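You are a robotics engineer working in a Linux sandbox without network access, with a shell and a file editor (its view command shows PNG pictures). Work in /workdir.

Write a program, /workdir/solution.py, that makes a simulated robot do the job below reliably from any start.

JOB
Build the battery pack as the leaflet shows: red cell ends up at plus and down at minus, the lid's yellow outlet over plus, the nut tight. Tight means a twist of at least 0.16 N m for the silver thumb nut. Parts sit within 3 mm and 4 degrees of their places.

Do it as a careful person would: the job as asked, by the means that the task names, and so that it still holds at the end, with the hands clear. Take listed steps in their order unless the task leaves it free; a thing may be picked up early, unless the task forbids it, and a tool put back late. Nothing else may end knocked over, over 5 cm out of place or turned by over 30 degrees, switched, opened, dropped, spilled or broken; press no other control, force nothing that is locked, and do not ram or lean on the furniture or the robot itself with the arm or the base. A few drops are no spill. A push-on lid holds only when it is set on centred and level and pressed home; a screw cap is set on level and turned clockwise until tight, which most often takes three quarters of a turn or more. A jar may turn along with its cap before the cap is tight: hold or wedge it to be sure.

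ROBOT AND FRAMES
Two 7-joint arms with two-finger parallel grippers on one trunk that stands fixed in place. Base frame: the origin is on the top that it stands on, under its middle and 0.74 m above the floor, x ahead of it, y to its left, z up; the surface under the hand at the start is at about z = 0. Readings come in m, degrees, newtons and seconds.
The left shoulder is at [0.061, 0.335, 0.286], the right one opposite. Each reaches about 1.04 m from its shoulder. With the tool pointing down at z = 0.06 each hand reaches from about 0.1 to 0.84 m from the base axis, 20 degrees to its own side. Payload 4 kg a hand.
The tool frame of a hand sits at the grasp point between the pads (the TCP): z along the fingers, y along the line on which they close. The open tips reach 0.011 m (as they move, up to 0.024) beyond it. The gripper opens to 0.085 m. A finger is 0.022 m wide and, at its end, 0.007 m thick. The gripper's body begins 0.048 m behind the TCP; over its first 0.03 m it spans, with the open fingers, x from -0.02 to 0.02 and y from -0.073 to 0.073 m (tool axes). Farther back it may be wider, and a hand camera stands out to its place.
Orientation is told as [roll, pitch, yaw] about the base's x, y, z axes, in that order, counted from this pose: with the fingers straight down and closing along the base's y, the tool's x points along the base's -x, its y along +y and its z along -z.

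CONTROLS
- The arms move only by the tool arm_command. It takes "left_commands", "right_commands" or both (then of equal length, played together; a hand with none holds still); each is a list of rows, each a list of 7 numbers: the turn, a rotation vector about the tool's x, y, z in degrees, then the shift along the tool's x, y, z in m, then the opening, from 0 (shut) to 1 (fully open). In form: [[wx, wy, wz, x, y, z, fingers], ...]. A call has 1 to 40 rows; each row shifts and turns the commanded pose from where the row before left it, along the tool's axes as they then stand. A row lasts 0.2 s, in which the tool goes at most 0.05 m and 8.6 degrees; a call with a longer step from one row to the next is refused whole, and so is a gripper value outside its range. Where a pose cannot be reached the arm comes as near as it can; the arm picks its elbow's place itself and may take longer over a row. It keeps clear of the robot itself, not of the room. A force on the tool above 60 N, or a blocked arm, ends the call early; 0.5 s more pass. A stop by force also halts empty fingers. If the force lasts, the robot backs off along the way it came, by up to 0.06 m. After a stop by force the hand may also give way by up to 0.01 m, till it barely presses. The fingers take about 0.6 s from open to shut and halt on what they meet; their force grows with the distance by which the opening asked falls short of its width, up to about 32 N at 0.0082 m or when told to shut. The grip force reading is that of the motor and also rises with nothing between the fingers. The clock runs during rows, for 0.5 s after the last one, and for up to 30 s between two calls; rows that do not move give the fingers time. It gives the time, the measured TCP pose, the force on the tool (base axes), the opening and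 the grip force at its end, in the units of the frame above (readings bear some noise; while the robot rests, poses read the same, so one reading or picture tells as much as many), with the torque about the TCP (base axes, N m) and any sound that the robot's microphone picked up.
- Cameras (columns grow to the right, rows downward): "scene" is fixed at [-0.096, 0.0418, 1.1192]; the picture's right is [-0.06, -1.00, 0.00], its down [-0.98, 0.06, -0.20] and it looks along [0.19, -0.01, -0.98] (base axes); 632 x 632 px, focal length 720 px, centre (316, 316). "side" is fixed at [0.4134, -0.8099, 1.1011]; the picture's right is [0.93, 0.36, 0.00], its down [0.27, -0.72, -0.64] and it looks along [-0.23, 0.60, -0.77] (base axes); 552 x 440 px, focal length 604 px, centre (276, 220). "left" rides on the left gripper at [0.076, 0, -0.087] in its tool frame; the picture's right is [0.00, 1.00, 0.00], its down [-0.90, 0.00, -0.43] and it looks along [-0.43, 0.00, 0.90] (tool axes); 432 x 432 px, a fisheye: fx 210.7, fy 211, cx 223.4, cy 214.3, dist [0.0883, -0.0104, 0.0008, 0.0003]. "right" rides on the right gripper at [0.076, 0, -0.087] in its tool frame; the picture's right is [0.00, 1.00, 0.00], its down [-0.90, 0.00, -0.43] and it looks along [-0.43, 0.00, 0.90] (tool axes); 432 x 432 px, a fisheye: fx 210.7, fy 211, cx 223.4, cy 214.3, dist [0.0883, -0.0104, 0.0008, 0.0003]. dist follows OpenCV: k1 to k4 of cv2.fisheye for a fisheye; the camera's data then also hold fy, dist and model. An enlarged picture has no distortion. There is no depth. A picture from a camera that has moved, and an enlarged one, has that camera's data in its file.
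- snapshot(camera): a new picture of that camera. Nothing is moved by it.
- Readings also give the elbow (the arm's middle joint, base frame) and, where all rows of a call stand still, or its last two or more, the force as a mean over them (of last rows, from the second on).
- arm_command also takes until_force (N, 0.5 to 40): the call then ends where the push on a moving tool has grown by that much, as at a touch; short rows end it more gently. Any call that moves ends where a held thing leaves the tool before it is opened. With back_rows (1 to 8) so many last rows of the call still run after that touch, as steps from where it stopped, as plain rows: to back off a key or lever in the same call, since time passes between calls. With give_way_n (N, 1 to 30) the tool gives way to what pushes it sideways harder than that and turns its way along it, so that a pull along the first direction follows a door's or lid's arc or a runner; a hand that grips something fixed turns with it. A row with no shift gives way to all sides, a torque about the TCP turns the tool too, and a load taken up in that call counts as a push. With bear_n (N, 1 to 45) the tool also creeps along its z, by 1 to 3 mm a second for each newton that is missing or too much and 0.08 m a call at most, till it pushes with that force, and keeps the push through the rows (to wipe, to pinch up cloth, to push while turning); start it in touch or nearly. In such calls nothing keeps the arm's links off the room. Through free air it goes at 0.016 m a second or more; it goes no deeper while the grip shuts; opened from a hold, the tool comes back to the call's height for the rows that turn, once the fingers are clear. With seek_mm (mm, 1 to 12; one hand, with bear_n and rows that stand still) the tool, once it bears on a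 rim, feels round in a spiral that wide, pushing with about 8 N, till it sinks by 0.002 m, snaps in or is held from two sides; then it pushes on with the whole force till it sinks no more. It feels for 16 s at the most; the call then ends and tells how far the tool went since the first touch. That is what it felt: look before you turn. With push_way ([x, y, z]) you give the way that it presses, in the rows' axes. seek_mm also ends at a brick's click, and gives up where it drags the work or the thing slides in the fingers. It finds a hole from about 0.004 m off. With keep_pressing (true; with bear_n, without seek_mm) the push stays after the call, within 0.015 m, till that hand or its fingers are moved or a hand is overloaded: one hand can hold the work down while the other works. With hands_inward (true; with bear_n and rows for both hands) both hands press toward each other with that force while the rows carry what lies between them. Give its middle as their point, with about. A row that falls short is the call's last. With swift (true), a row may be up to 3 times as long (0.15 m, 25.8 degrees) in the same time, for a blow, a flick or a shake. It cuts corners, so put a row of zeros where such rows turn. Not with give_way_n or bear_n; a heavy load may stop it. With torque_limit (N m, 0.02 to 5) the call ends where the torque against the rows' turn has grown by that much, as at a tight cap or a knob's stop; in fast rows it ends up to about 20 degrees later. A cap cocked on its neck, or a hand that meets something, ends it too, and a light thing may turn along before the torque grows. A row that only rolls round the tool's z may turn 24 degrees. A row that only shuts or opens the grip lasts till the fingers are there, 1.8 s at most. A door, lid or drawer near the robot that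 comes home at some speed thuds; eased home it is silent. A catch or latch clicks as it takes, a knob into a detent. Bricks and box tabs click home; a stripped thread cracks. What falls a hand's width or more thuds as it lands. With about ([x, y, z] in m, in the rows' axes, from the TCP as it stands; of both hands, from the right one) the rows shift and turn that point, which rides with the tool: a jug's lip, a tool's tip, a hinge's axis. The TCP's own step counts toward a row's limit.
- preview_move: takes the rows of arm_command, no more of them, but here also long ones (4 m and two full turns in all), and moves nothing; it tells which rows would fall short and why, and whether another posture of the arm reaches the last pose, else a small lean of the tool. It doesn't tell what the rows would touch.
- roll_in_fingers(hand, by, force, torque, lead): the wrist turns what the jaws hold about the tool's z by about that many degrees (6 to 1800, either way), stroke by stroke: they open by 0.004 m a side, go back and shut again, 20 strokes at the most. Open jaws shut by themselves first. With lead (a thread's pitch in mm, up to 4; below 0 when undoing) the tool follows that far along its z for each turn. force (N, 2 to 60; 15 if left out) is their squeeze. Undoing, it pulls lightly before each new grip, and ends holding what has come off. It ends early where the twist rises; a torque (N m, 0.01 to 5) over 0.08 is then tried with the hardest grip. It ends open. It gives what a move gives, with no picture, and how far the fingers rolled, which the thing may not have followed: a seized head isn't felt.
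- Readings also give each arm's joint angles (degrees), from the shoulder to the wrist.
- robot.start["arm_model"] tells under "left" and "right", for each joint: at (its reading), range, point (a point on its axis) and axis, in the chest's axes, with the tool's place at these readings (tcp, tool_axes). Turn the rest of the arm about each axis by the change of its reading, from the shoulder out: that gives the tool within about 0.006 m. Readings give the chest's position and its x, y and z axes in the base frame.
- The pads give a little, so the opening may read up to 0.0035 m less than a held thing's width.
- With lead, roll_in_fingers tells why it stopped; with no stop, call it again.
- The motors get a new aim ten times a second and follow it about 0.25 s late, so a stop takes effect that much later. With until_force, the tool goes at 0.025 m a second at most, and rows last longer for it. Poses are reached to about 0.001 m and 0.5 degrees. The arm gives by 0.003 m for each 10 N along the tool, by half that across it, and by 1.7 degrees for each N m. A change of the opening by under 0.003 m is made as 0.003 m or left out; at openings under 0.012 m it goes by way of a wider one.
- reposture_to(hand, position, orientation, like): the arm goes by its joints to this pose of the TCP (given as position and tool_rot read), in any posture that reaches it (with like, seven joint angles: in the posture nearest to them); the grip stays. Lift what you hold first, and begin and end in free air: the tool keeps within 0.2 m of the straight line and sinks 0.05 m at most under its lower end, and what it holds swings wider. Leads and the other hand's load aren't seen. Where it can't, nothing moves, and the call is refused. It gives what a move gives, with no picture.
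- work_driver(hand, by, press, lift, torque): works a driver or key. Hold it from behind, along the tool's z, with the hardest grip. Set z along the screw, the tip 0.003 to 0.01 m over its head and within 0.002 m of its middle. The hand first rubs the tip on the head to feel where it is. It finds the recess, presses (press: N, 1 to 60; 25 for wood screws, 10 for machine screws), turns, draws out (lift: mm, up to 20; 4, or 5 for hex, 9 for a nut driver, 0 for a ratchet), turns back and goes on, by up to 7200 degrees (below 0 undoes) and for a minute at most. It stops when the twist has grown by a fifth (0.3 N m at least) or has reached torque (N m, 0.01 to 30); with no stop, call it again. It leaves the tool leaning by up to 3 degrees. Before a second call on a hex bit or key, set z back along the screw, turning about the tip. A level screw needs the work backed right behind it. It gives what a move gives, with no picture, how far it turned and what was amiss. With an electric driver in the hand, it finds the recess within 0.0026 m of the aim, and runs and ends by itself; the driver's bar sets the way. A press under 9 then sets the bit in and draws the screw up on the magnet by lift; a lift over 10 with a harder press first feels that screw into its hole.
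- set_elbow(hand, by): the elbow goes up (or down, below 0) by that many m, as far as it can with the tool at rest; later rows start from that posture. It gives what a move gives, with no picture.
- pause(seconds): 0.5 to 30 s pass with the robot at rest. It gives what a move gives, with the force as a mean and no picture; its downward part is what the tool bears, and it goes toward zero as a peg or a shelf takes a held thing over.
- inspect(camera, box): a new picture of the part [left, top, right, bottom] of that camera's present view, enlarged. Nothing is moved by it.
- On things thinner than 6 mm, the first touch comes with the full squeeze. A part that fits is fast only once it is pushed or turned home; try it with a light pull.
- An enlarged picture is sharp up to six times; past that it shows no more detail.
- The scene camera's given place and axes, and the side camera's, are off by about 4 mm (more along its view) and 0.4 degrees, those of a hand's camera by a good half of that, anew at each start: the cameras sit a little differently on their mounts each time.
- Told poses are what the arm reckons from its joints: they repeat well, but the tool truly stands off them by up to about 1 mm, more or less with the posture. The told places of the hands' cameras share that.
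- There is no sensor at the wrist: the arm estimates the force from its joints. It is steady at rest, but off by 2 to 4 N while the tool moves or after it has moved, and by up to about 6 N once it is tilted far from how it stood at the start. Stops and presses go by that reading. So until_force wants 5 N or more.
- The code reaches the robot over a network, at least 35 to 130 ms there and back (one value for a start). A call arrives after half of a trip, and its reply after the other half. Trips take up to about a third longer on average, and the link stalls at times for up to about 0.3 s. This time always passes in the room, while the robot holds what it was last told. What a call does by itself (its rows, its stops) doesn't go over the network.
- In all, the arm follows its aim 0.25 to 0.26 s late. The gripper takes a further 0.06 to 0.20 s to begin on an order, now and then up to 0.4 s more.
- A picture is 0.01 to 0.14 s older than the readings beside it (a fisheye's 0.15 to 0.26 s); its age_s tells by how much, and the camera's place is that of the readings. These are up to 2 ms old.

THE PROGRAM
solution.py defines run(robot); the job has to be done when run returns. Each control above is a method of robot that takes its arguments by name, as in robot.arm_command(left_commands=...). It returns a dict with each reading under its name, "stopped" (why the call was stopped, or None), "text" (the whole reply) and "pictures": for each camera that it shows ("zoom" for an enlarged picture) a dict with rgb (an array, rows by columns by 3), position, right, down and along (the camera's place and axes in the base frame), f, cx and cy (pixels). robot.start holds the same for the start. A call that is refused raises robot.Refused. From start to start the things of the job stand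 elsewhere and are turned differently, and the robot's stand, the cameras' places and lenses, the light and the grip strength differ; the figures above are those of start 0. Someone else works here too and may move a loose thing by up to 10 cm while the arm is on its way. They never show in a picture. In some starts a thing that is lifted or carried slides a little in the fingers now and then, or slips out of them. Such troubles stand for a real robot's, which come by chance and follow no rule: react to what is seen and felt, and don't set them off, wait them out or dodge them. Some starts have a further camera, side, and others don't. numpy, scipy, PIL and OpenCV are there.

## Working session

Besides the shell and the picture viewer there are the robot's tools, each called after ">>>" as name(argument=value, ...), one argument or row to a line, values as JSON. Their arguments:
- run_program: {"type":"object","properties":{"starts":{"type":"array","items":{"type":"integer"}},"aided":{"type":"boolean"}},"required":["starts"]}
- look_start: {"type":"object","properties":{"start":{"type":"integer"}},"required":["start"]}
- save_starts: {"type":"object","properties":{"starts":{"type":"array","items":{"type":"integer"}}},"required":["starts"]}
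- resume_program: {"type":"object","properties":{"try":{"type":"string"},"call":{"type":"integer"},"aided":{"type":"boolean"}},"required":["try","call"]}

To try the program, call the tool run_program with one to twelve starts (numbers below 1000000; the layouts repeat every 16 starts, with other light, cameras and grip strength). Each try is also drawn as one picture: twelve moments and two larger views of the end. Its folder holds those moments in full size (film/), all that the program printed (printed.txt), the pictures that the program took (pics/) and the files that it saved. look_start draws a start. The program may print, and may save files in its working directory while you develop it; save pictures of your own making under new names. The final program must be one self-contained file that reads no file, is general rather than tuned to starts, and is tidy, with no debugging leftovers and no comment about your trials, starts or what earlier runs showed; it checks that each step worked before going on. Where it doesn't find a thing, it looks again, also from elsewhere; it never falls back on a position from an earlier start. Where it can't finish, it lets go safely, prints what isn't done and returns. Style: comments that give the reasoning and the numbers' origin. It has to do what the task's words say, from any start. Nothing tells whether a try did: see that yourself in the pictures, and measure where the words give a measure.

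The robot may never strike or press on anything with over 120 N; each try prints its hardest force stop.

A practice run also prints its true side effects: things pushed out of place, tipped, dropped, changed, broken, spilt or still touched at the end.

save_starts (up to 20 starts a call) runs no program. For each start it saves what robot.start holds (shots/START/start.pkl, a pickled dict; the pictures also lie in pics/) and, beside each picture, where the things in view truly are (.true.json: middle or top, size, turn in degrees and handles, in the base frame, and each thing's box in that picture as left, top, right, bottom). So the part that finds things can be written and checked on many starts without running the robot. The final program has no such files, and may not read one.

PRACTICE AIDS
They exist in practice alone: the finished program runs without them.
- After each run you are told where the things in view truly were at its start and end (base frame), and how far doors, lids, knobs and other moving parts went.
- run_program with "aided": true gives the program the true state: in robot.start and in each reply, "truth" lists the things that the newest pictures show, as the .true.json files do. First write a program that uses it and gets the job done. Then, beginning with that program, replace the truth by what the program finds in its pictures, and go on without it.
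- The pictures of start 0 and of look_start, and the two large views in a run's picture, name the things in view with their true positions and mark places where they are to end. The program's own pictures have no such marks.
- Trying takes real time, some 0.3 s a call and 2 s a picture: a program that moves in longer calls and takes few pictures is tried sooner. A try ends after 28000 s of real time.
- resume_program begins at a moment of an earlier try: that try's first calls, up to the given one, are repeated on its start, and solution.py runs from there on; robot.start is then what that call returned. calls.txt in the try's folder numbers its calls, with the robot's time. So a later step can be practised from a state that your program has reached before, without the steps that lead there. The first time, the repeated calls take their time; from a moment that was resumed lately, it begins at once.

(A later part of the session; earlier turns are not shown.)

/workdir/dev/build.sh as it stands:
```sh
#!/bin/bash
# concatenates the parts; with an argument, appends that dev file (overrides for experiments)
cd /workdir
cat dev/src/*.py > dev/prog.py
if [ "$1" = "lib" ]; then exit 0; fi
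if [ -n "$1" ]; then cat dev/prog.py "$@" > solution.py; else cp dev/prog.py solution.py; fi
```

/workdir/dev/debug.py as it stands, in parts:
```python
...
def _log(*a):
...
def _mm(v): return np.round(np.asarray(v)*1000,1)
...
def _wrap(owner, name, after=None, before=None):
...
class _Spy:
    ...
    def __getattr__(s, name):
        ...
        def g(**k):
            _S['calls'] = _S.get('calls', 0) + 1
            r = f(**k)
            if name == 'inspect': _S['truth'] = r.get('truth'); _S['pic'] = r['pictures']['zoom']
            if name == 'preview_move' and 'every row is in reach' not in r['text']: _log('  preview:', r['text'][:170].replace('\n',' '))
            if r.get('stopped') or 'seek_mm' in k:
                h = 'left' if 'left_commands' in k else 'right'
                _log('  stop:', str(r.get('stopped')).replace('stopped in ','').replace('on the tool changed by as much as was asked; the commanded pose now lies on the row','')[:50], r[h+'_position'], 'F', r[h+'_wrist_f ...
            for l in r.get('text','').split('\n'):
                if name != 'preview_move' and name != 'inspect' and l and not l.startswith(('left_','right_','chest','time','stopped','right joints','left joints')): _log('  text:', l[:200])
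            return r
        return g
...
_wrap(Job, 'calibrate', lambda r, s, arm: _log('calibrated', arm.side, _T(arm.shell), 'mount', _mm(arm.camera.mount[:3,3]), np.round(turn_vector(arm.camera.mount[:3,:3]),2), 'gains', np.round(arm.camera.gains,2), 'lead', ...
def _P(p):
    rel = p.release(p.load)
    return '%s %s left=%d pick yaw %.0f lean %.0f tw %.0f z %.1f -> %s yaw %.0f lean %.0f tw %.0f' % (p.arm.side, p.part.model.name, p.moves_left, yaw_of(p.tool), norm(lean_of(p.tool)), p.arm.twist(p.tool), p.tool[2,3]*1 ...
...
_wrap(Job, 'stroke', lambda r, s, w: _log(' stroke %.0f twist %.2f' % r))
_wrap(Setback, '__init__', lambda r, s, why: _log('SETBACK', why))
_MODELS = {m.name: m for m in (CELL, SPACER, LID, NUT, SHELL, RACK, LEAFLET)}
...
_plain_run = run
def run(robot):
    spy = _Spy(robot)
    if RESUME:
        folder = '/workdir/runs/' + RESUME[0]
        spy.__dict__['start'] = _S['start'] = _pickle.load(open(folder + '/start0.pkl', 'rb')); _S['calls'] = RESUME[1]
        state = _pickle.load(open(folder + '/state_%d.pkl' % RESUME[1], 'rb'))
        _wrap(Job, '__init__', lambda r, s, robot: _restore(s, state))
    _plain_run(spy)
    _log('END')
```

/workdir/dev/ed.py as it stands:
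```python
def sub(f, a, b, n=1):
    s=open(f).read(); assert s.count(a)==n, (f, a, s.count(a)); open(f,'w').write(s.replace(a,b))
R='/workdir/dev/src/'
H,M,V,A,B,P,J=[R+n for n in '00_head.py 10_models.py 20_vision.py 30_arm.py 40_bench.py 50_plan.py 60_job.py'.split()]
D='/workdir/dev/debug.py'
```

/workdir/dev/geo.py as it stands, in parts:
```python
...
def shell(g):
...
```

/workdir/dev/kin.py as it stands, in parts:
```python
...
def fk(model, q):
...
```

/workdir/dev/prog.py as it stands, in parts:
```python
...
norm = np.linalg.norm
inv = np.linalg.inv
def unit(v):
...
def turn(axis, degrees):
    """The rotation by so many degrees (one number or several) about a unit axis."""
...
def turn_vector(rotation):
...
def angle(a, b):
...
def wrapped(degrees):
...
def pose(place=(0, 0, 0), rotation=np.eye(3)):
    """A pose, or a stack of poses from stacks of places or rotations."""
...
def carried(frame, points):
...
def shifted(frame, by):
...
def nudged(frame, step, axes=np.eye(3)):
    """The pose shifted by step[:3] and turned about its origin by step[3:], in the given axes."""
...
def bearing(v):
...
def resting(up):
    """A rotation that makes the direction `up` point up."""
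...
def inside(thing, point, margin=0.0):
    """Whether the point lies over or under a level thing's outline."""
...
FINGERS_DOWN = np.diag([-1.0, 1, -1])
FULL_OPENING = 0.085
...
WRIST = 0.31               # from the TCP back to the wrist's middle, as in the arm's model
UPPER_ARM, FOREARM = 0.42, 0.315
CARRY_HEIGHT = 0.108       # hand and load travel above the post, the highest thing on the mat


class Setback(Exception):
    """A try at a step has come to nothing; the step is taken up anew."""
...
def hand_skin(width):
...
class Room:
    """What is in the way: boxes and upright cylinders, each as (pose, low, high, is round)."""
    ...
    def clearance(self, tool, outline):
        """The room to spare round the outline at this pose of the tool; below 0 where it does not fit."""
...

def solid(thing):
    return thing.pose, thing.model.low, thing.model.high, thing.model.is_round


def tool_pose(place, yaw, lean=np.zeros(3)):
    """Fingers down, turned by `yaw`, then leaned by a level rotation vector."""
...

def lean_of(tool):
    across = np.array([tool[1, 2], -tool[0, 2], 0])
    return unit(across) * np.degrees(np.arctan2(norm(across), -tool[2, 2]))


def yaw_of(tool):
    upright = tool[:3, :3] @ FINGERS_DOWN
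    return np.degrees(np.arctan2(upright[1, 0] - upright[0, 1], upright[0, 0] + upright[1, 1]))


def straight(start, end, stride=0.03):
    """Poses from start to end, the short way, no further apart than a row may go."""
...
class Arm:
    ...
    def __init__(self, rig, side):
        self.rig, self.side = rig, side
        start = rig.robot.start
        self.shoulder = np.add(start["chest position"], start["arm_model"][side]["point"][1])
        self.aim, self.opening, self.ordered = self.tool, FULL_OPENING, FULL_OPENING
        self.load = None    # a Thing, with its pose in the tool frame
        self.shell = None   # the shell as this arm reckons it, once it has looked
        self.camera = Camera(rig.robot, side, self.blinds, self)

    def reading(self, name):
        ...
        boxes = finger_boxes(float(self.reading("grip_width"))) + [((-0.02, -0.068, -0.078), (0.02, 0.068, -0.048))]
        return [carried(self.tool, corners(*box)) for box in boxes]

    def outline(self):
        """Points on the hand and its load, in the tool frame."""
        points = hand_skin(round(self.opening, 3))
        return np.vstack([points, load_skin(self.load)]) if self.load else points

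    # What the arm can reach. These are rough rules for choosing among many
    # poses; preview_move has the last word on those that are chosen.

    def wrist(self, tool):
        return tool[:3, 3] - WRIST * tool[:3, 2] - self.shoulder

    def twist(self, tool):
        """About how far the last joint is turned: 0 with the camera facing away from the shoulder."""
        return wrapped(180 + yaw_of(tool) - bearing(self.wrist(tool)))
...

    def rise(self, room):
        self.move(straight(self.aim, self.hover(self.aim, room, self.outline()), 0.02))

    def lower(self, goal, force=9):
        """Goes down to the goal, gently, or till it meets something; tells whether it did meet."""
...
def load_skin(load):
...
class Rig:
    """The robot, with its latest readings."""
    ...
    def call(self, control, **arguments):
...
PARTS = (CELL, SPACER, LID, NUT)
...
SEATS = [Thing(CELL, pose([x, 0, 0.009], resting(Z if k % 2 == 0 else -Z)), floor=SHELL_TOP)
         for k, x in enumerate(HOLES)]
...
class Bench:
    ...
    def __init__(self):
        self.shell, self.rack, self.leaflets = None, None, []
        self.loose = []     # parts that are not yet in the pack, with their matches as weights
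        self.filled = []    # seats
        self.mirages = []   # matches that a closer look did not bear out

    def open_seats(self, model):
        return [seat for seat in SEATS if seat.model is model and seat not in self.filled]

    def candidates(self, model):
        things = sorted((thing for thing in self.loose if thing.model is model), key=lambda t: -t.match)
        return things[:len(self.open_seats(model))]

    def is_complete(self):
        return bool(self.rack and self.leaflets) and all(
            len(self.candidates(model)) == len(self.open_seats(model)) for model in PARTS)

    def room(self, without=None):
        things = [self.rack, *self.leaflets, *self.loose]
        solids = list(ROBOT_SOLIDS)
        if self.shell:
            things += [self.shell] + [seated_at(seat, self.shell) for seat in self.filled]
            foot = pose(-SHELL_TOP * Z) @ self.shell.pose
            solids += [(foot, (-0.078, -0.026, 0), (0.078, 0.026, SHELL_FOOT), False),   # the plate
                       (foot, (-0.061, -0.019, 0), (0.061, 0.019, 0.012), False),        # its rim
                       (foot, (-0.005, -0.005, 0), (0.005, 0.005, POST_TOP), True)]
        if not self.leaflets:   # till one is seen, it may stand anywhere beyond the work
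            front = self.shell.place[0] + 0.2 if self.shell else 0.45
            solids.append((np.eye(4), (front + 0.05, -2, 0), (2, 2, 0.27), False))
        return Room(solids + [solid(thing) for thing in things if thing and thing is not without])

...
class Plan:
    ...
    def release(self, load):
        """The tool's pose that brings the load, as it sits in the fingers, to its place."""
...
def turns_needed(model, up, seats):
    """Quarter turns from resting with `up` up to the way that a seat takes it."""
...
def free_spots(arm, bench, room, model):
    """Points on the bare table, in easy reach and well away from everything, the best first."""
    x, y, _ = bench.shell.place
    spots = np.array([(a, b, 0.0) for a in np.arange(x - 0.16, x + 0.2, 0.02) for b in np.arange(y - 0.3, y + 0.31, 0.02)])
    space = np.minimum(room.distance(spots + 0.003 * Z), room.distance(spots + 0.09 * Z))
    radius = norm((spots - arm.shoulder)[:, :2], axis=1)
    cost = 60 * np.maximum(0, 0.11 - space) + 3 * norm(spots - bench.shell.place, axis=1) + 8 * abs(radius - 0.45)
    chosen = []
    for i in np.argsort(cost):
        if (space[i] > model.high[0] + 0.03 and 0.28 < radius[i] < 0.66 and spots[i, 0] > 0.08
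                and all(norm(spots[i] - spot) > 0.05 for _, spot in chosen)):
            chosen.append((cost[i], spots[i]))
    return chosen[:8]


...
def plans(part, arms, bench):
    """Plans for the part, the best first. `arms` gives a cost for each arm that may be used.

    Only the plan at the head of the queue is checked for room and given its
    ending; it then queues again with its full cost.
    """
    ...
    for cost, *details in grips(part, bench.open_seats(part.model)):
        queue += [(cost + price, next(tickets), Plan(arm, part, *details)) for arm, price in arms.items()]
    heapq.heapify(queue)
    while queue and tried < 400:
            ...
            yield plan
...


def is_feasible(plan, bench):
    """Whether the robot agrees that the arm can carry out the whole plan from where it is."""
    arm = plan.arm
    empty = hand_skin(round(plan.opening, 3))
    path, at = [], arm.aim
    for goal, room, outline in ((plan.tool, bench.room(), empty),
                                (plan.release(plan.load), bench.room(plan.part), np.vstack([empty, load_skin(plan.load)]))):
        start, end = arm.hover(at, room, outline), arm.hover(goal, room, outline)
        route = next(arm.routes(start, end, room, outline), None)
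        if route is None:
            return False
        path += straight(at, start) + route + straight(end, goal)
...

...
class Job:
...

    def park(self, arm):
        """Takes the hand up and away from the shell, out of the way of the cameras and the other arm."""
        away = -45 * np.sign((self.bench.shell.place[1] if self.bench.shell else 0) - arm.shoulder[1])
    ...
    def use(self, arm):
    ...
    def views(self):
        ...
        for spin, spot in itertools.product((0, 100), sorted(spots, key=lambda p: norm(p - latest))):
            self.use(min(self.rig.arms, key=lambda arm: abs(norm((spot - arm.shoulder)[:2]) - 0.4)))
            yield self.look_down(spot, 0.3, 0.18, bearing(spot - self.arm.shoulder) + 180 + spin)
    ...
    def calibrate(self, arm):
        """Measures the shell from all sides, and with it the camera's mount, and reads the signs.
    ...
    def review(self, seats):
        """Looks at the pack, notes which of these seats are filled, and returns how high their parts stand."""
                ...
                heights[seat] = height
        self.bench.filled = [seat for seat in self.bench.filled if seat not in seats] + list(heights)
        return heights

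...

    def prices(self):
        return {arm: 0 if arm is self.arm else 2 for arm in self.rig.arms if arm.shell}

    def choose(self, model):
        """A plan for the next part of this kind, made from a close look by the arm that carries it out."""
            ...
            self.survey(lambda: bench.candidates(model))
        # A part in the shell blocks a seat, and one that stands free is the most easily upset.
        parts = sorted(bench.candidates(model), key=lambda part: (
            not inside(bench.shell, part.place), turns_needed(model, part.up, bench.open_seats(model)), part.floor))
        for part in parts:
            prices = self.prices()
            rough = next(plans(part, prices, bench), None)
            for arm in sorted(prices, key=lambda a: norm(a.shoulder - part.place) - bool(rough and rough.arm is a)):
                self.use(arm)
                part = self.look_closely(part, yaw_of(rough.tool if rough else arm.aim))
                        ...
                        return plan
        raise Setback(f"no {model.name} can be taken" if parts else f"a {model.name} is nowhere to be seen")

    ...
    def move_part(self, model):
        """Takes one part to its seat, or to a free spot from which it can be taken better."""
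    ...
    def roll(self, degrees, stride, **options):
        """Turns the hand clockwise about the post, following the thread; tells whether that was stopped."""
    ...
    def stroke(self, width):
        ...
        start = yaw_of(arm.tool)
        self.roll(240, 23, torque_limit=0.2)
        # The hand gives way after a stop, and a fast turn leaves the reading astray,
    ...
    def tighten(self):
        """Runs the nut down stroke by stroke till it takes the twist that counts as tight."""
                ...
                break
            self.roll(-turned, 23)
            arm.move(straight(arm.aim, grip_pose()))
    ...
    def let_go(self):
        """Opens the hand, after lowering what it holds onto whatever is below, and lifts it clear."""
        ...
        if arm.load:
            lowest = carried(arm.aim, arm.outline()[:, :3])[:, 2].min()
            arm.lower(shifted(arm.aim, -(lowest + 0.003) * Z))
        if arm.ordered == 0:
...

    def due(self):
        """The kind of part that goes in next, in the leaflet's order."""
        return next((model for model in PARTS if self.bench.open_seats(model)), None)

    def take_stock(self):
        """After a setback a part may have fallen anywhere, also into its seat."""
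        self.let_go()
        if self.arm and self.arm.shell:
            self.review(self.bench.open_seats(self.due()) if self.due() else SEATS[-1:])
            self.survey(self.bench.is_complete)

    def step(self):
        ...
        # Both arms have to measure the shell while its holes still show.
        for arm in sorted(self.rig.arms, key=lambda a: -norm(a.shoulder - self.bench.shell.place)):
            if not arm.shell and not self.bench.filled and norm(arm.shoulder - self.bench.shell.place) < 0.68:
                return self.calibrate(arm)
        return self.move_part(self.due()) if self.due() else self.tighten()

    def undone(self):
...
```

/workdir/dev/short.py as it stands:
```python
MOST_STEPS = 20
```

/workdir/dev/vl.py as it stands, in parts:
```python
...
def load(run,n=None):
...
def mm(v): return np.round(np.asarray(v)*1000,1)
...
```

>>> run_program(
  starts=[11],
  aided=true,
)

```text
start 11: the program ran to its end; ended at 96 s after 28 calls; force stops 0; side effects: none; picture: runs/019_start11/film.png
truly, at the start (base frame, m): green cell middle [0.313, 0.113, 0.035], turned 171.0 degrees; green cell middle [0.394, 0.216, 0.041], turned 93.0 degrees; green cell middle [0.172, -0.027, 0.035], turned -66.0 degrees; green cell middle [0.402, 0.078, 0.041], turned 93.0 degrees; blue cell spacer middle [0.168, -0.15, 0.006], turned -101.0 degrees; black contact lid middle [0.41, -0.164, 0.011], turned -155.0 degrees; silver thumb nut middle [0.111, 0.006, 0.008], turned 87.0 degrees; wooden cell rack middle [0.398, 0.147, 0.015], turned -87.0 degrees; leaflet middle [0.608, -0.011, 0.133], turned -85.0 degrees; white pack shell middle [0.299, -0.08, 0.049], turned -90.0 degrees
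truly, at the end (base frame, m): green cell middle [0.313, 0.113, 0.035], turned 171.0 degrees; green cell middle [0.394, 0.216, 0.041], turned 93.0 degrees; green cell middle [0.172, -0.027, 0.035], turned -66.0 degrees; green cell middle [0.402, 0.078, 0.041], turned 93.0 degrees; blue cell spacer middle [0.168, -0.15, 0.006], turned -101.0 degrees; black contact lid middle [0.41, -0.164, 0.011], turned -155.0 degrees; silver thumb nut middle [0.111, 0.006, 0.008], turned 87.0 degrees; wound stator middle [0.279, 0.43, 0.016], turned -90.0 degrees; leaflet middle [0.587, 0.54, 0.133], turned -90.0 degrees; ball bearing middle [0.374, 0.76, 0.024], turned -90.0 degrees; red motor bell middle [0.279, 0.75, 0.024], turned -70.0 degrees; gold shaft nut middle [0.374, 0.81, 0.028], turned 90.0 degrees; bearing peg board middle [0.374, 0.81, 0.013], turned -90.0 degrees; ball bearing middle [0.374, 0.86, 0.024], turned -90.0 degrees
8 114  -8  54 -47] F [ 0.3 -1.9  0.4] err [ 0.3 -0.4 -0.1] [ 0.   0.1 -0. ] 
32.4 roll3 r [  79   15   41  114  -12   55 -102] F [ 0.6 -0.4 -0.9] err [0.3 0.  0.1] [ 0.1  0.1 -0.3] 
41.8 back3 r [ 60  13  17 114  -5  54   9] F [ 0.  -0.2 -2. ] err [-0.1  0.2 -0.1] [-0.1 -0.   0. ] 
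51.2 back3 r [ 43  13  -3 114   1  53 123] F [ 1.6  1.2 -0.3] err [-0.2  0.2  0.1] [0.2 0.1 0.1] 
53.7 roll8 r [ 53  13   8 114  -2  54  67] F [ 0.2 -1.  -0.4] err [ 0.2  0.  -0.1] [ 0.1  0.  -0.1] 
55.9 roll8 r [ 60  13  16 114  -4  54   9] F [ 1.2 -0.7  0. ] err [0.2 0.  0.1] [-0.1 -0.  -0.1] 
58.1 roll8 r [ 69  13  28 114  -8  54 -47] F [-0.3 -0.9 -0.2] err [-0.6 -0.1  0.3] [ 0.   0.2 -0.1] 
60.3 roll8 r [  79   14   40  115  -12   55 -103] F [-0.5 -1.1 -0.6] err [-0.3  0.2  0. ] [ 0.1  0.  -0. ] 
64.1 back8 r [ 60  13  17 114  -4  54   9] F [-0.1 -0.3 -0.5] err [0.3 0.2 0.1] [-0.1 -0.   0.3] 
68.0 back8 r [ 42  13  -4 114   1  54 123] F [ 1.3 -0.8 -0.7] err [ 0.2 -0.5 -0.1] [ 0.1 -0.   0.1] 
69.4 roll23 r [ 79  15  40 115 -11  55  77] F [ 1.9  0.  -0.9] err [-0.3 -0.4  0. ] [-0.   0.1 -0.1] 
70.7 roll23 r [104  32  85 115 -35  66  45] F [-0.8 -0.2  0.3] err [-0.4  0.8  0.8] [ 0.   0.  -0.2] 
72.1 roll23 r [102  55 107 115 -51  88   8] F [-0.6 -1.   0. ] err [ 0.4  0.1 -0.1] [-0.1 -0.2 -0.2] 
73.6 roll23 r [ 97  68 118 115 -57 103 -42] F [ 0.6 -0.7 -1.2] err [-0.2  0.3 -0.5] [-0.2 -0.1 -0. ] 
75.6 back23 r [ 81  15  44 114 -13  55  19] F [-0.5 -2.  -0.5] err [0.3 0.6 0.2] [0.1 0.1 0.1] 
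77.8 back23 r [ 13  17 -41 113  14  55 109] F [ 1.5 -0.8 -0.3] err [-0.4 -0.1  0.3] [-0.1 -0.3  0.2] 
81.9 rp want [ 46  13   0 113   0  54  44] r [ 42  13  -4 114   1  54  43] F [ 0.9 -0.7  0.4] err [-0.2  0.5 -0.2] [ 0.1 -0.  -0.1] 
84.6 rif r [ 42  13  -4 113   1  54  43] F [ 0.6 -1.5 -0.6]  the jaws are shut, and hold nothing
['time: 84.6', 'fingers rolled: 0.0', 'strokes: 0', 'stopped: the jaws are shut, and hold nothing']
86.8 rif r [ 42  13  -4 113   1  54  43] F [ 0.6 -1.4 -0.6]  the jaws are shut, and hold nothing
['time: 86.8', 'fingers rolled: 0.0', 'strokes: 0', 'stopped: the jaws are shut, and hold nothing']
87.7 rp want [ 46  13   0 113   0  54  44] r [ 42  13  -4 113   1  54  43] F [ 0.6 -1.5 -0.6] err [-0.3  0.2  0.5] [ 0.   0.  -0.1] 
90.8 rp want [51 51  0 58  0 71 39] r [50 50 -2 60  2 70 38] F [-0.3 -1.   0. ] err [ 0.2  0.  -0.5] [0. 0. 0.] 
96.2 rp want [-54  17   0 122   0  41  -6] r [-54  17   2 122  -1  41  -4] F [ 0.4 -2.3 -0.7] err [-0.3 -0.1  0.3] [ 0.1 -0.2  0.2]
```

```bash
cd /workdir; head -14 runs/019_start11/printed.txt | cut -c1-250
```

```text
8.2 rp want [-39   6   0 101   0  73  -6] l [-34   6   6 101  -1  73  -4] F [ 0.5 -0.6 -0.1] err [-0.1  0.2  0.2] [-0.1 -0.1 -0.2] 
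13.2 rp want [ 46  13   0 113   0  54 124] r [ 44  13  -2 113   1  54 123] F [-1.3 -1.5 -2.6] err [ 0.  -0.3  0. ] [-0.2  0.   0.1] 
18.0 roll3 r [ 51  13   6 114  -2  54  66] F [-1.9 -1.8 -1.4] err [-0.5  0.  -0.1] [-0.2  0.2 -0.1] 
22.8 roll3 r [ 60  13  17 114  -4  54   9] F [ 1.3 -0.3 -1.3] err [ 0.1 -0.1 -0.4] [ 0.  -0.1 -0. ] 
27.6 roll3 r [ 69  13  28 114  -8  54 -47] F [ 0.3 -1.9  0.4] err [ 0.3 -0.4 -0.1] [ 0.   0.1 -0. ] 
32.4 roll3 r [  79   15   41  114  -12   55 -102] F [ 0.6 -0.4 -0.9] err [0.3 0.  0.1] [ 0.1  0.1 -0.3] 
41.8 back3 r [ 60  13  17 114  -5  54   9] F [ 0.  -0.2 -2. ] err [-0.1  0.2 -0.1] [-0.1 -0.   0. ] 
51.2 back3 r [ 43  13  -3 114   1  53 123] F [ 1.6  1.2 -0.3] err [-0.2  0.2  0.1] [0.2 0.1 0.1] 
53.7 roll8 r [ 53  13   8 114  -2  54  67] F [ 0.2 -1.  -0.4] err [ 0.2  0.  -0.1] [ 0.1  0.  -0.1] 
55.9 roll8 r [ 60  13  16 114  -4  54   9] F [ 1.2 -0.7  0. ] err [0.2 0.  0.1] [-0.1 -0.  -0.1] 
58.1 roll8 r [ 69  13  28 114  -8  54 -47] F [-0.3 -0.9 -0.2] err [-0.6 -0.1  0.3] [ 0.   0.2 -0.1] 
60.3 roll8 r [  79   14   40  115  -12   55 -103] F [-0.5 -1.1 -0.6] err [-0.3  0.2  0. ] [ 0.1  0.  -0. ] 
64.1 back8 r [ 60  13  17 114  -4  54   9] F [-0.1 -0.3 -0.5] err [0.3 0.2 0.1] [-0.1 -0.   0.3] 
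68.0 back8 r [ 42  13  -4 114   1  54 123] F [ 1.3 -0.8 -0.7] err [ 0.2 -0.5 -0.1] [ 0.1 -0.   0.1] 
```

```bash
cd /workdir; cp -r dev/src dev/src_v1; python3 - <<'E'
import sys; sys.path.insert(0,'dev')
from ed import *
s=open(A).read()
a=s.index("def lean_of(tool):"); b=s.index("def yaw_of(tool):")
s=s[:a]+s[b:]
a=s.index("    # What the arm can reach."); b=s.index("    def rise(self, room):")
s=s[:a]+'''    def solids(self):
        """The links and the hand, with 3 cm or so to spare."""
        joints = self.shoulder, self.reading("elbow"), carried(self.tool, -WRIST * Z)
        links = [(pose(a, resting(unit(b - a)).T), (-0.08, -0.08, -0.08), (0.08, 0.08, norm(b - a) + 0.08), True)
                 for a, b in zip(joints, joints[1:])]
        return links + [(self.tool, (-0.085, -0.1, -WRIST), (0.125, 0.1, 0.05), False)]

    # What the arm can reach. The links' small sideways offsets are left out,
    # which puts the tool off by some 6 mm; the robot works out the exact angles.

    def posture(self, tool):
        """The joint angles for this pose, with the elbow as high as it goes."""
        wrist = carried(tool, -WRIST * Z) - self.shoulder
        bend = np.arccos(np.clip((wrist @ wrist - UPPER_ARM ** 2 - FOREARM ** 2) / (2 * UPPER_ARM * FOREARM), -1, 1))
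        pitch = np.radians(angle(Z, wrist)) - np.arctan2(FOREARM * np.sin(bend), UPPER_ARM + FOREARM * np.cos(bend))
        hand = (turn(Z, bearing(wrist)) @ turn(Y, np.degrees(pitch + bend))).T @ tool[:3, :3]
        way = np.copysign(1, hand[0, 2])   # the wrist can bend either way; this one twists the forearm less
        return self.signs * [bearing(wrist), np.degrees(pitch), 0, np.degrees(bend), bearing(way * hand[:, 2]),
                             way * angle(Z, hand[:, 2]), bearing(way * hand[2] * [1, -1, 0])]

    def tools_at(self, joints):
        """The tool's pose for each row of joint angles."""
        rotation, place = np.eye(3), self.shoulder
        for angles, axis, length in zip((joints * self.signs).T, (Z, Y) * 4, (0, UPPER_ARM, 0, FOREARM, 0, 0, WRIST)):
            rotation = rotation @ turn(axis, angles)
            place = place + length * rotation[:, :, 2]
        return pose(place, rotation @ turn(Z, 180))

    def twist(self, tool):
        """How far the last joint is turned anticlockwise from having the camera face away from the shoulder."""
        return -(self.posture(tool) * self.signs)[6]

    def strain(self, tool):
        """A cost for nearing the joints' ends or a straight wrist; infinite beyond the ends."""
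        wrist = carried(tool, -WRIST * Z) - self.shoulder
        if not 0.25 < norm(wrist) < 0.728 or norm(wrist[:2]) < 0.12:
            return np.inf
        *_, bend, twist = joints = abs(self.posture(tool))
        if np.any(joints > self.joint_ends - [20, 5, 5, 0, 5, 5, 10]):
            return np.inf
        return (twist / 125) ** 4 + max(0, 0.28 - norm(wrist), norm(wrist) - 0.69) * 30 + max(0, 2 - bend / 10)

    def rows(self, path):
        path = [self.aim, *path]
        moves = [inv(a) @ b for a, b in zip(path, path[1:])]
        order = self.ordered / FULL_OPENING
        return {f"{self.side}_commands": [[*map(float, turn_vector(move[:3, :3])), *map(float, move[:3, 3]), order]
                                          for move in moves]}

    def can_reach(self, tool):
        """Whether the robot knows a posture for this pose that is clear of itself."""
        text = self.rig.robot.preview_move(**self.rows([tool]))["text"]
        return "every row is in reach" in text or "another posture of the arm reaches" in text

    def hover(self, tool, room, outline):
        """The pose above this one at which the hand may travel."""
        above = shifted(tool, max(0, CARRY_HEIGHT - lowest(tool, outline)) * Z)
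        while room.clearance(above, outline) < 0.006 and above[2, 3] < 0.4:
            above = shifted(above, 0.015 * Z)
        return above

    def is_free(self, start, joints, goal, rooms, outline):
        """Whether the hand stays high and clear as all joints turn evenly from these angles to the goal's."""
        if self.strain(goal) == np.inf:
            return False
        count = 2 + int(abs(self.posture(goal) - joints).max() / 3)
        path = self.tools_at(np.linspace(joints, self.posture(goal), count))
        path[:, :3, 3] += np.outer(np.linspace(1, 0, count), start[:3, 3] - path[0, :3, 3])
        # A hand that is too near something already may still leave.
        margins = [min(0.003, room.clearance(start, outline) - 0.003) for room in rooms]
        return all(lowest(tool, outline) > CARRY_HEIGHT - 0.006
                   and all(room.clearance(tool, outline) > margin for room, margin in zip(rooms, margins))
                   for tool in path)

    # Moving.

    def act(self, end, control, **arguments):
        """Makes one call that is to end at this pose, and returns why it was stopped, or None."""
        stopped = self.rig.call(control, **arguments)
        self.aim = self.tool if stopped else end
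        if self.load and self.reading("grip_width") < self.opening - 0.005:
            name, self.load = self.load.model.name, None
            raise Setback(f"the {name} slipped out of the fingers")
        return stopped

    def follow(self, path, **options):
        for first in range(0, len(path), 40):
            leg = path[first:first + 40]
            stopped = self.act(leg[-1], "arm_command", **self.rows(leg), **options)
            if stopped:
                return stopped
        return None

    def move(self, path):
        """Follows a path through free air and comes to rest at its end."""
        end = path[-1]
        for _ in range(3):
            # The arm lags by 0.25 s and the pictures by as much again.
            stopped = self.follow(path + [end] * 3)
            if stopped:
                raise Setback(f"the {self.side} arm was stopped: {stopped}")
            error = np.r_[self.tool[:3, 3] - end[:3, 3], turn_vector(self.tool[:3, :3] @ end[:3, :3].T)]
            if norm(error[:3]) < 0.0012 and norm(error[3:]) < 0.8:
                # Part of the error is chance and part has crept into the aim.
                self.aim = nudged(end, error / 2)
                return
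            self.aim = self.tool
            if norm(error[:3]) > 0.02:
                break
            path = straight(self.aim, end)
        raise Setback(f"the {self.side} arm did not reach its goal")

    def swing_to(self, goal):
        """Goes by the joints, which unlike long rows keeps the elbow up; tells whether the robot agreed."""
        angles = Rotation.from_matrix(goal[:3, :3] @ FINGERS_DOWN).as_euler("xyz", degrees=True)
        try:
            stopped = self.act(goal, "reposture_to", hand=self.side, position=goal[:3, 3].tolist(),
                               orientation=angles.tolist(), like=self.posture(goal).tolist())
        except self.rig.robot.Refused:
            return False
        if stopped:
            raise Setback(f"the {self.side} arm was stopped: {stopped}")
        return True

    def travel(self, goal, room):
        """Goes to a pose in free air, with as little lift as will do; tells whether there was a way."""
        outline = self.outline()
        rooms = [room] + [Room(arm.solids()) for arm in self.rig.arms if arm is not self]
        if self.strain(goal) == np.inf or rooms[1].clearance(goal, outline) < 0:
            return False
        base = self.hover(self.aim, room, outline)
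        for lift in LIFTS:
            start = shifted(base, np.clip(0.4 - base[2, 3], 0, lift) * Z)
            if start[2, 3] > self.aim[2, 3] + 0.002:
                if lift and self.strain(start) == np.inf:
                    start = self.aim
                else:
                    self.move(straight(self.aim, start, 0.02))
            end = shifted(goal, lift * Z)
            if self.is_free(start, self.reading("joint angles"), end, rooms, outline) and self.swing_to(end):
                self.move(straight(end, goal))
                return True
        return False

'''+s[b:]
s=s.replace('''        self.aim, self.opening, self.ordered = self.tool, FULL_OPENING, FULL_OPENING
''','''        self.joint_ends = np.array(start["arm_model"][side]["range"])[:, 1]
        way = 1 if side == "right" else -1   # the joints about a link's length turn the other way on the left
        self.signs = np.array([way, 1, -way, 1, -way, 1, -way])
        self.aim, self.opening, self.ordered = self.tool, FULL_OPENING, FULL_OPENING
''')
s=s.replace('''above the post, the highest thing on the mat
''','''above the post, the highest thing on the mat
LIFTS = (0, 0.03, 0.07, 0.12, 0.2)   # extra height for a way that would dip or pass too near something
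''')
s=s.replace('''def solid(thing):''','''def lowest(tool, outline):
    return carried(tool, outline[:, :3])[:, 2].min()


def solid(thing):''')
open(A,'w').write(s)

s=open(P).read()
a=s.index("def is_feasible(plan, bench):")
s=s[:a]+'''def is_feasible(plan, bench):
    """Whether there is a way from the grip to its ending, and the robot agrees with both poses."""
    arm, room = plan.arm, bench.room(without=plan.part)
    outline = np.vstack([hand_skin(round(plan.opening, 3)), load_skin(plan.load)])
    goals = plan.tool, plan.release(plan.load)
    ways = ([shifted(arm.hover(goal, room, outline), lift * Z) for goal in goals] for lift in LIFTS)
    return (any(arm.is_free(start, arm.posture(start), end, [room], outline) for start, end in ways)
            and all(map(arm.can_reach, goals)))


'''
open(P,'w').write(s)
sub(J,'''            lowest = carried(arm.aim, arm.outline()[:, :3])[:, 2].min()
            arm.lower(shifted(arm.aim, -(lowest + 0.003) * Z))''','''            arm.lower(shifted(arm.aim, -(lowest(arm.aim, arm.outline()) + 0.003) * Z))''')
sub(J,'self.roll(240, 23, torque_limit=0.2)','self.roll(240, 8, torque_limit=0.2)')
sub(J,'self.roll(-turned, 23)','self.roll(-turned, 8)')
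sub(D,"def _P(p):","def lean_of(tool): return np.array([angle(tool[:3,2], -Z)])\ndef _P(p):")
E
dev/build.sh lib; cat > dev/q4.py <<'E'
from vl import *
exec(open('/workdir/dev/kin.py').read())
st=pickle.load(open('/workdir/shots/3/start.pkl','rb'))
class R: start=st
rig=Rig(R)
for arm in rig.arms:
    f=arm.tools_at(arm.reading('joint angles')[None])[0]; print('start', mm(f[:3,3]-arm.tool[:3,3]), np.round(turn_vector(f[:3,:3]@arm.tool[:3,:3].T),1))
    for t in (arm.tool, tool_pose([.3,0,.1],30,np.array([20.,10,0])), tool_pose([.35,0.1,.15],-100,np.array([-30.,-20,0])), tool_pose([.5,0.1,.05],-100,np.array([0.,-65,0]))):
        q=arm.posture(t); f=shifted(fk(st['arm_model'][arm.side],q), st['chest position']); g=arm.tools_at(q[None])[0]
        print(arm.side, np.round(q,1), mm(f[:3,3]-t[:3,3]), np.round(turn_vector(f[:3,:3]@t[:3,:3].T),1), round(arm.twist(t)), abs(g-t).max().round(5), wrapped(180+yaw_of(t)-bearing(t[:3,3]-.31*t[:3,2]-arm.shoulder)).round())
t0=time.time()
for i in range(1000): arm.strain(t)
print(time.time()-t0)
E
cd dev; python3 q4.py
```

```text
start [-6.9 -3.5  0.4] [-0.   0.   0.1]
right [ -33.    15.9   -0.    80.1   -0.    84.1 -147.1] [1.6 6.6 1.3] [0. 0. 0.] -147 0.0 -147.0
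right [  38.    29.1   -0.   118.5  -40.8   34.8 -153.5] [0.7 6.2 1.8] [-0.  0.  0.] -154 0.0 172.0
right [72.1 52.7 -0.  63.5 27.5 88.3  1. ] [-0.3  5.9  1. ] [-0.  0. -0.] 1 0.0 8.0
right [ 69.8  62.1  -0.  100.8 -78.3 -60.3  98.5] [-0.   6.5  1.4] [-0.  0.  0.] 98 0.0 10.0
start [ 4.8  4.6 -1.3] [ 0.   0.1 -0. ]
left [ 50.9  24.6   0.   66.3   0.1  89.1 129.1] [-5.6 -3.8  1.2] [ 0. -0. -0.] -129 0.0 -129.0
left [56.7 43.1  0.  87.8  2.7 71.4 91.9] [-5.3 -4.2  1.5] [ 0.  0. -0.] -92 0.0 -93.0
left [  23.9   12.6    0.   146.9   60.   -21.4 -167.3] [-5.2 -3.8  1.6] [ 0. -0. -0.] 167 0.0 104.0
left [ 56.5  62.1   0.  134.7 -51.5 -74.9 -94.5] [-5.2 -4.8  1.1] [ 0.  0. -0.] 94 0.0 136.0
0.09652161598205566
```

```bash
cd /workdir; python3 - <<'E'
import sys; sys.path.insert(0,'dev')
from ed import *
sub(B,'''        self.mirages = []   # matches that a closer look did not bear out

''','''        self.mirages = []   # matches that a closer look did not bear out
        self.stalls = 0     # tries since a seat was last filled
        self.random = np.random.default_rng(0)

    def whim(self):
        """A chance cost that grows while nothing comes of the tries, so that they differ."""
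        return 3 * max(0, self.stalls - 2) * self.random.random()

    def due(self):
        """The kind of part that goes in next, in the leaflet's order."""
        return next((model for model in PARTS if self.open_seats(model)), None)

''')
sub(B,'''        things = [self.rack, *self.leaflets, *self.loose]
''','''        things = [self.rack, *self.leaflets, *itertools.chain(*map(self.candidates, PARTS))]
''')
sub(B,'''    def candidates(self, model):
''','''    def candidates(self, model):
        """As many of the best matches as there are parts missing."""
''')
sub(B,'''            return False
        seated = [''','''            return False
        if thing.model is not self.due() and inside(self.shell, thing.place):   # it cannot have fallen there yet
            return False
        seated = [''')
sub(P,'''        queue += [(cost + price, next(tickets), Plan(arm, part, *details)) for arm, price in arms.items()]
''','''        queue += [(cost + price + bench.whim(), next(tickets), Plan(arm, part, *details)) for arm, price in arms.items()]
''')
sub(P,'''8 * abs(radius - 0.45)
''','''8 * abs(radius - 0.45)
    cost += [bench.whim() for _ in spots]
''')
sub(J,'''        # A part in the shell blocks a seat, and one that stands free is the most easily upset.
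        parts = sorted(bench.candidates(model), key=lambda part: (
            not inside(bench.shell, part.place), turns_needed(model, part.up, bench.open_seats(model)), part.floor))
        for part in parts:
            prices = self.prices()
            rough = next(plans(part, prices, bench), None)
            for arm in sorted(prices, key=lambda a: norm(a.shoulder - part.place) - bool(rough and rough.arm is a)):
''','''        prices = {arm: 2 * (arm is not self.arm) + bench.whim() for arm in self.rig.arms if arm.shell}
        options = [(part, next(plans(part, prices, bench), None)) for part in bench.candidates(model)]
        # A part in the shell blocks a seat, and one that stands free is the most easily upset.
        options.sort(key=lambda pair: (not inside(bench.shell, pair[0].place),
                                       pair[1].moves_left if pair[1] else np.inf, pair[0].floor))
        for part, rough in options:
            for arm in sorted(prices, key=lambda a: norm(a.shoulder - part.place) - bool(rough and rough.arm is a)):
''')
sub(J,'''if parts else f"a''','''if options else f"a''')
sub(J,'''    def prices(self):
        return {arm: 0 if arm is self.arm else 2 for arm in self.rig.arms if arm.shell}

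''','')
sub(J,'''    def due(self):
        """The kind of part that goes in next, in the leaflet's order."""
        return next((model for model in PARTS if self.bench.open_seats(model)), None)

''','')
sub(J,'''            self.review(self.bench.open_seats(self.due()) if self.due() else SEATS[-1:])
''','''            self.review(self.bench.open_seats(self.bench.due()) or SEATS[-1:])
''')
sub(J,'''        for arm in sorted(self.rig.arms, key=lambda a: -norm(a.shoulder - self.bench.shell.place)):
            if not arm.shell and not self.bench.filled and norm(arm.shoulder - self.bench.shell.place) < 0.68:
                return self.calibrate(arm)
        return self.move_part(self.due()) if self.due() else self.tighten()
''','''        for arm in self.workers()[::-1]:
            if not arm.shell and not self.bench.filled:
                return self.calibrate(arm)
        self.bench.stalls += 1
        return self.move_part(self.bench.due()) if self.bench.due() else self.tighten()
''')
sub(J,'''    def park(self, arm):
''','''    def workers(self):
        """The arms that can reach round the shell, the nearest first."""
        if not self.bench.shell:
            return self.rig.arms
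        reach = {arm: norm(arm.shoulder - self.bench.shell.place) for arm in self.rig.arms}
        return sorted((arm for arm in reach if reach[arm] <= max(0.68, min(reach.values()))), key=reach.get)

    def park(self, arm):
''')
sub(J,"self.use(min(self.rig.arms, key=lambda arm: abs(","self.use(min(self.workers(), key=lambda arm: abs(")
sub(J,'''        self.bench.filled = [seat for seat in self.bench.filled if seat not in seats] + list(heights)
''','''        if any(seat not in self.bench.filled for seat in heights):
            self.bench.stalls = 0
        self.bench.filled = [seat for seat in self.bench.filled if seat not in seats] + list(heights)
''')
s=open(J).read()
a=s.index("def run(robot):")
s=s[:a]+'''def attempt(robot, action):
    """Tells whether the action went through."""
    try:
        action()
    except (Setback, robot.Refused) as setback:
        print(f"Setback: {setback}")
        return False
    return True


def run(robot):
    job = Job(robot)
    for _ in range(MOST_STEPS):
        if not attempt(robot, job.step):
            attempt(robot, job.let_go)
            attempt(robot, job.take_stock)
        if job.is_tight:
            break
    attempt(robot, job.let_go)
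    attempt(robot, job.park_both)
    print("Not done: " + "; ".join(job.undone()) if job.undone() else "The pack is built and the nut is tight.")
'''
s=s.replace('''        self.let_go()
        if self.arm and self.arm.shell:''','''        if self.arm and self.arm.shell:''')
open(J,'w').write(s)
sub(D,'''            for l in r.get('text','').split('\\n'):
''','''            if name == 'reposture_to':
                h = k['hand']; dq = np.array(r[h+'_joint angles'])-k['like']
                if abs(dq).max() > 25: _log('  posture', h, np.round(r[h+'_joint angles']), 'want', np.round(k['like']))
            for l in r.get('text','').split('\\n'):
''')
sub(D,"'time','stopped',","'time','stopped','stops so far',")
sub(D,'''            r = f(**k)
''','''            try: r = f(**k)
            except s.r.Refused as e: _log('  REFUSED', name, e, k if name == 'reposture_to' else ''); raise
''')
sub(D,"_wrap(Setback,","_wrap(Arm, 'travel', lambda r, s, goal, room: r or _log('  no way', s.side, _mm(s.aim[:3,3]), '->', _mm(goal[:3,3]), np.round(s.posture(goal))))\n_wrap(Setback,")
E
dev/build.sh dev/debug.py dev/short.py
```

```text
(no output)
```

>>> run_program(
  starts=[3,8,11,1],
  aided=true,
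)

```text
start 3: the program ran to its end; ended at 1228 s after 657 calls; force stops 0; side effects: none; picture: runs/020_start3/film.png
truly, at the start (base frame, m): 
truly, at the end (base frame, m): green cell middle [0.199, -0.597, 0.043], turned 168.0 degrees; green cell middle [0.199, -0.563, 0.043], turned -17.0 degrees; green cell middle [0.199, -0.538, 0.043], turned -152.0 degrees; green cell middle [0.199, -0.622, 0.043], turned 19.0 degrees; blue cell spacer middle [0.199, -0.58, 0.062], turned -90.0 degrees; black contact lid middle [0.199, -0.58, 0.083], turned -91.0 degrees; silver thumb nut middle [0.199, -0.58, 0.094], turned -165.0 degrees; wound stator middle [0.179, -0.07, 0.016], turned -90.0 degrees; leaflet middle [0.488, 0.04, 0.133], turned -90.0 degrees; spring clamp middle [0.481, 0.589, 0.013], turned 125.0 degrees; ball bearing middle [0.274, 0.36, 0.024], turned -90.0 degrees; gold shaft nut middle [0.274, 0.31, 0.028], turned 90.0 degrees; wooden cell rack middle [0.233, -0.343, 0.015], turned -99.0 degrees; bearing peg board middle [0.274, 0.31, 0.013], turned -90.0 degrees
Setback: no lid is where one seemed to be
Setback: the nut did not get tight
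Setback: the nut did not get tight
The pack is built and the nut is tight.

start 8: the program ran to its end; ended at 610 s after 312 calls; force stops 0; side effects: none; picture: runs/020_start8/film.png
truly, at the start (base frame, m): green cell middle [0.471, -0.35, 0.035], turned -18.0 degrees; green cell middle [0.334, -0.261, 0.041], turned 90.0 degrees; green cell middle [0.426, -0.4, 0.035], turned 128.0 degrees; green cell middle [0.334, -0.399, 0.041], turned 90.0 degrees; blue cell spacer middle [0.231, -0.709, 0.006], turned -74.0 degrees; black contact lid middle [0.413, -0.727, 0.011], turned -149.0 degrees; silver thumb nut middle [0.249, -0.337, 0.008], turned 29.0 degrees; leaflet middle [0.611, -0.564, 0.133], turned -90.0 degrees; leaflet middle [0.588, 0.09, 0.133], turned -90.0 degrees; white pack shell middle [0.299, -0.53, 0.049], turned -90.0 degrees; wound stator middle [0.279, -0.02, 0.016], turned -90.0 degrees; wooden cell rack middle [0.334, -0.33, 0.015], turned -90.0 degrees
truly, at the end (base frame, m): green cell middle [0.299, -0.488, 0.043], turned -109.0 degrees; green cell middle [0.299, -0.572, 0.043], turned -33.0 degrees; green cell middle [0.299, -0.547, 0.043], turned 34.0 degrees; green cell middle [0.299, -0.512, 0.043], turned -18.0 degrees; blue cell spacer middle [0.299, -0.53, 0.062], turned -90.0 degrees; black contact lid middle [0.299, -0.53, 0.083], turned -90.0 degrees; silver thumb nut middle [0.299, -0.53, 0.094], turned -7.0 degrees; wound stator middle [0.279, -0.02, 0.016], turned -90.0 degrees; ball bearing middle [0.374, 0.41, 0.024], turned -90.0 degrees; gold shaft nut middle [0.374, 0.36, 0.028], turned 90.0 degrees; bearing peg board middle [0.374, 0.36, 0.013], turned -90.0 degrees; wooden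 cell rack middle [0.334, -0.33, 0.015], turned -90.0 degrees; ball bearing middle [0.374, 0.31, 0.024], turned -90.0 degrees; red motor bell middle [0.279, 0.3, 0.024], turned -70.0 degrees; leaflet middle [0.588, 0.09, 0.133], turned -90.0 degrees
The pack is built and the nut is tight.

start 11: the program ran to its end; ended at 748 s after 356 calls; force stops 0; side effects: none; picture: runs/020_start11/film.png
truly, at the start (base frame, m): green cell middle [0.313, 0.113, 0.035], turned 171.0 degrees; green cell middle [0.394, 0.216, 0.041], turned 93.0 degrees; green cell middle [0.172, -0.027, 0.035], turned -66.0 degrees; green cell middle [0.402, 0.078, 0.041], turned 93.0 degrees; blue cell spacer middle [0.168, -0.15, 0.006], turned -101.0 degrees; black contact lid middle [0.41, -0.164, 0.011], turned -155.0 degrees; silver thumb nut middle [0.111, 0.006, 0.008], turned 87.0 degrees; wooden cell rack middle [0.398, 0.147, 0.015], turned -87.0 degrees; leaflet middle [0.608, -0.011, 0.133], turned -85.0 degrees; white pack shell middle [0.299, -0.08, 0.049], turned -90.0 degrees
truly, at the end (base frame, m): green cell middle [0.299, -0.038, 0.043], turned -159.0 degrees; green cell middle [0.299, -0.063, 0.043], turned 161.0 degrees; green cell middle [0.299, -0.098, 0.043], turned -52.0 degrees; green cell middle [0.299, -0.122, 0.043], turned 144.0 degrees; blue cell spacer middle [0.299, -0.08, 0.062], turned -90.0 degrees; black contact lid middle [0.299, -0.08, 0.083], turned -90.0 degrees; silver thumb nut middle [0.299, -0.08, 0.094], turned 18.0 degrees; wound stator middle [0.279, 0.43, 0.016], turned -90.0 degrees; red motor bell middle [0.279, 0.75, 0.024], turned -70.0 degrees; ball bearing middle [0.374, 0.76, 0.024], turned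 -90.0 degrees; leaflet middle [0.587, 0.54, 0.133], turned -90.0 degrees; gold shaft nut middle [0.374, 0.81, 0.028], turned 90.0 degrees; bearing peg board middle [0.374, 0.81, 0.013], turned -90.0 degrees; ball bearing middle [0.374, 0.86, 0.024], turned -90.0 degrees
Setback: the cell slipped out of the fingers
The pack is built and the nut is tight.

start 1: the program ran to its end; ended at 1238 s after 628 calls; force stops 0; side effects: none; picture: runs/020_start1/film.png
truly, at the start (base frame, m): 
truly, at the end (base frame, m): green cell middle [0.299, 0.003, 0.043], turned 142.0 degrees; green cell middle [0.299, 0.038, 0.043], turned -33.0 degrees; green cell middle [0.299, 0.062, 0.043], turned -125.0 degrees; green cell middle [0.299, -0.022, 0.043], turned 13.0 degrees; blue cell spacer middle [0.299, 0.02, 0.062], turned -90.0 degrees; black contact lid middle [0.299, 0.02, 0.083], turned -90.0 degrees; silver thumb nut middle [0.299, 0.02, 0.094], turned -21.0 degrees; wound stator middle [0.279, 0.53, 0.016], turned -90.0 degrees; leaflet middle [0.587, 0.64, 0.133], turned -90.0 degrees; red motor bell middle [0.279, 0.85, 0.024], turned -70.0 degrees
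Setback: the lid slipped out of the fingers
Setback: the nut did not get tight
Setback: the nut did not get tight
The pack is built and the nut is tight.
```

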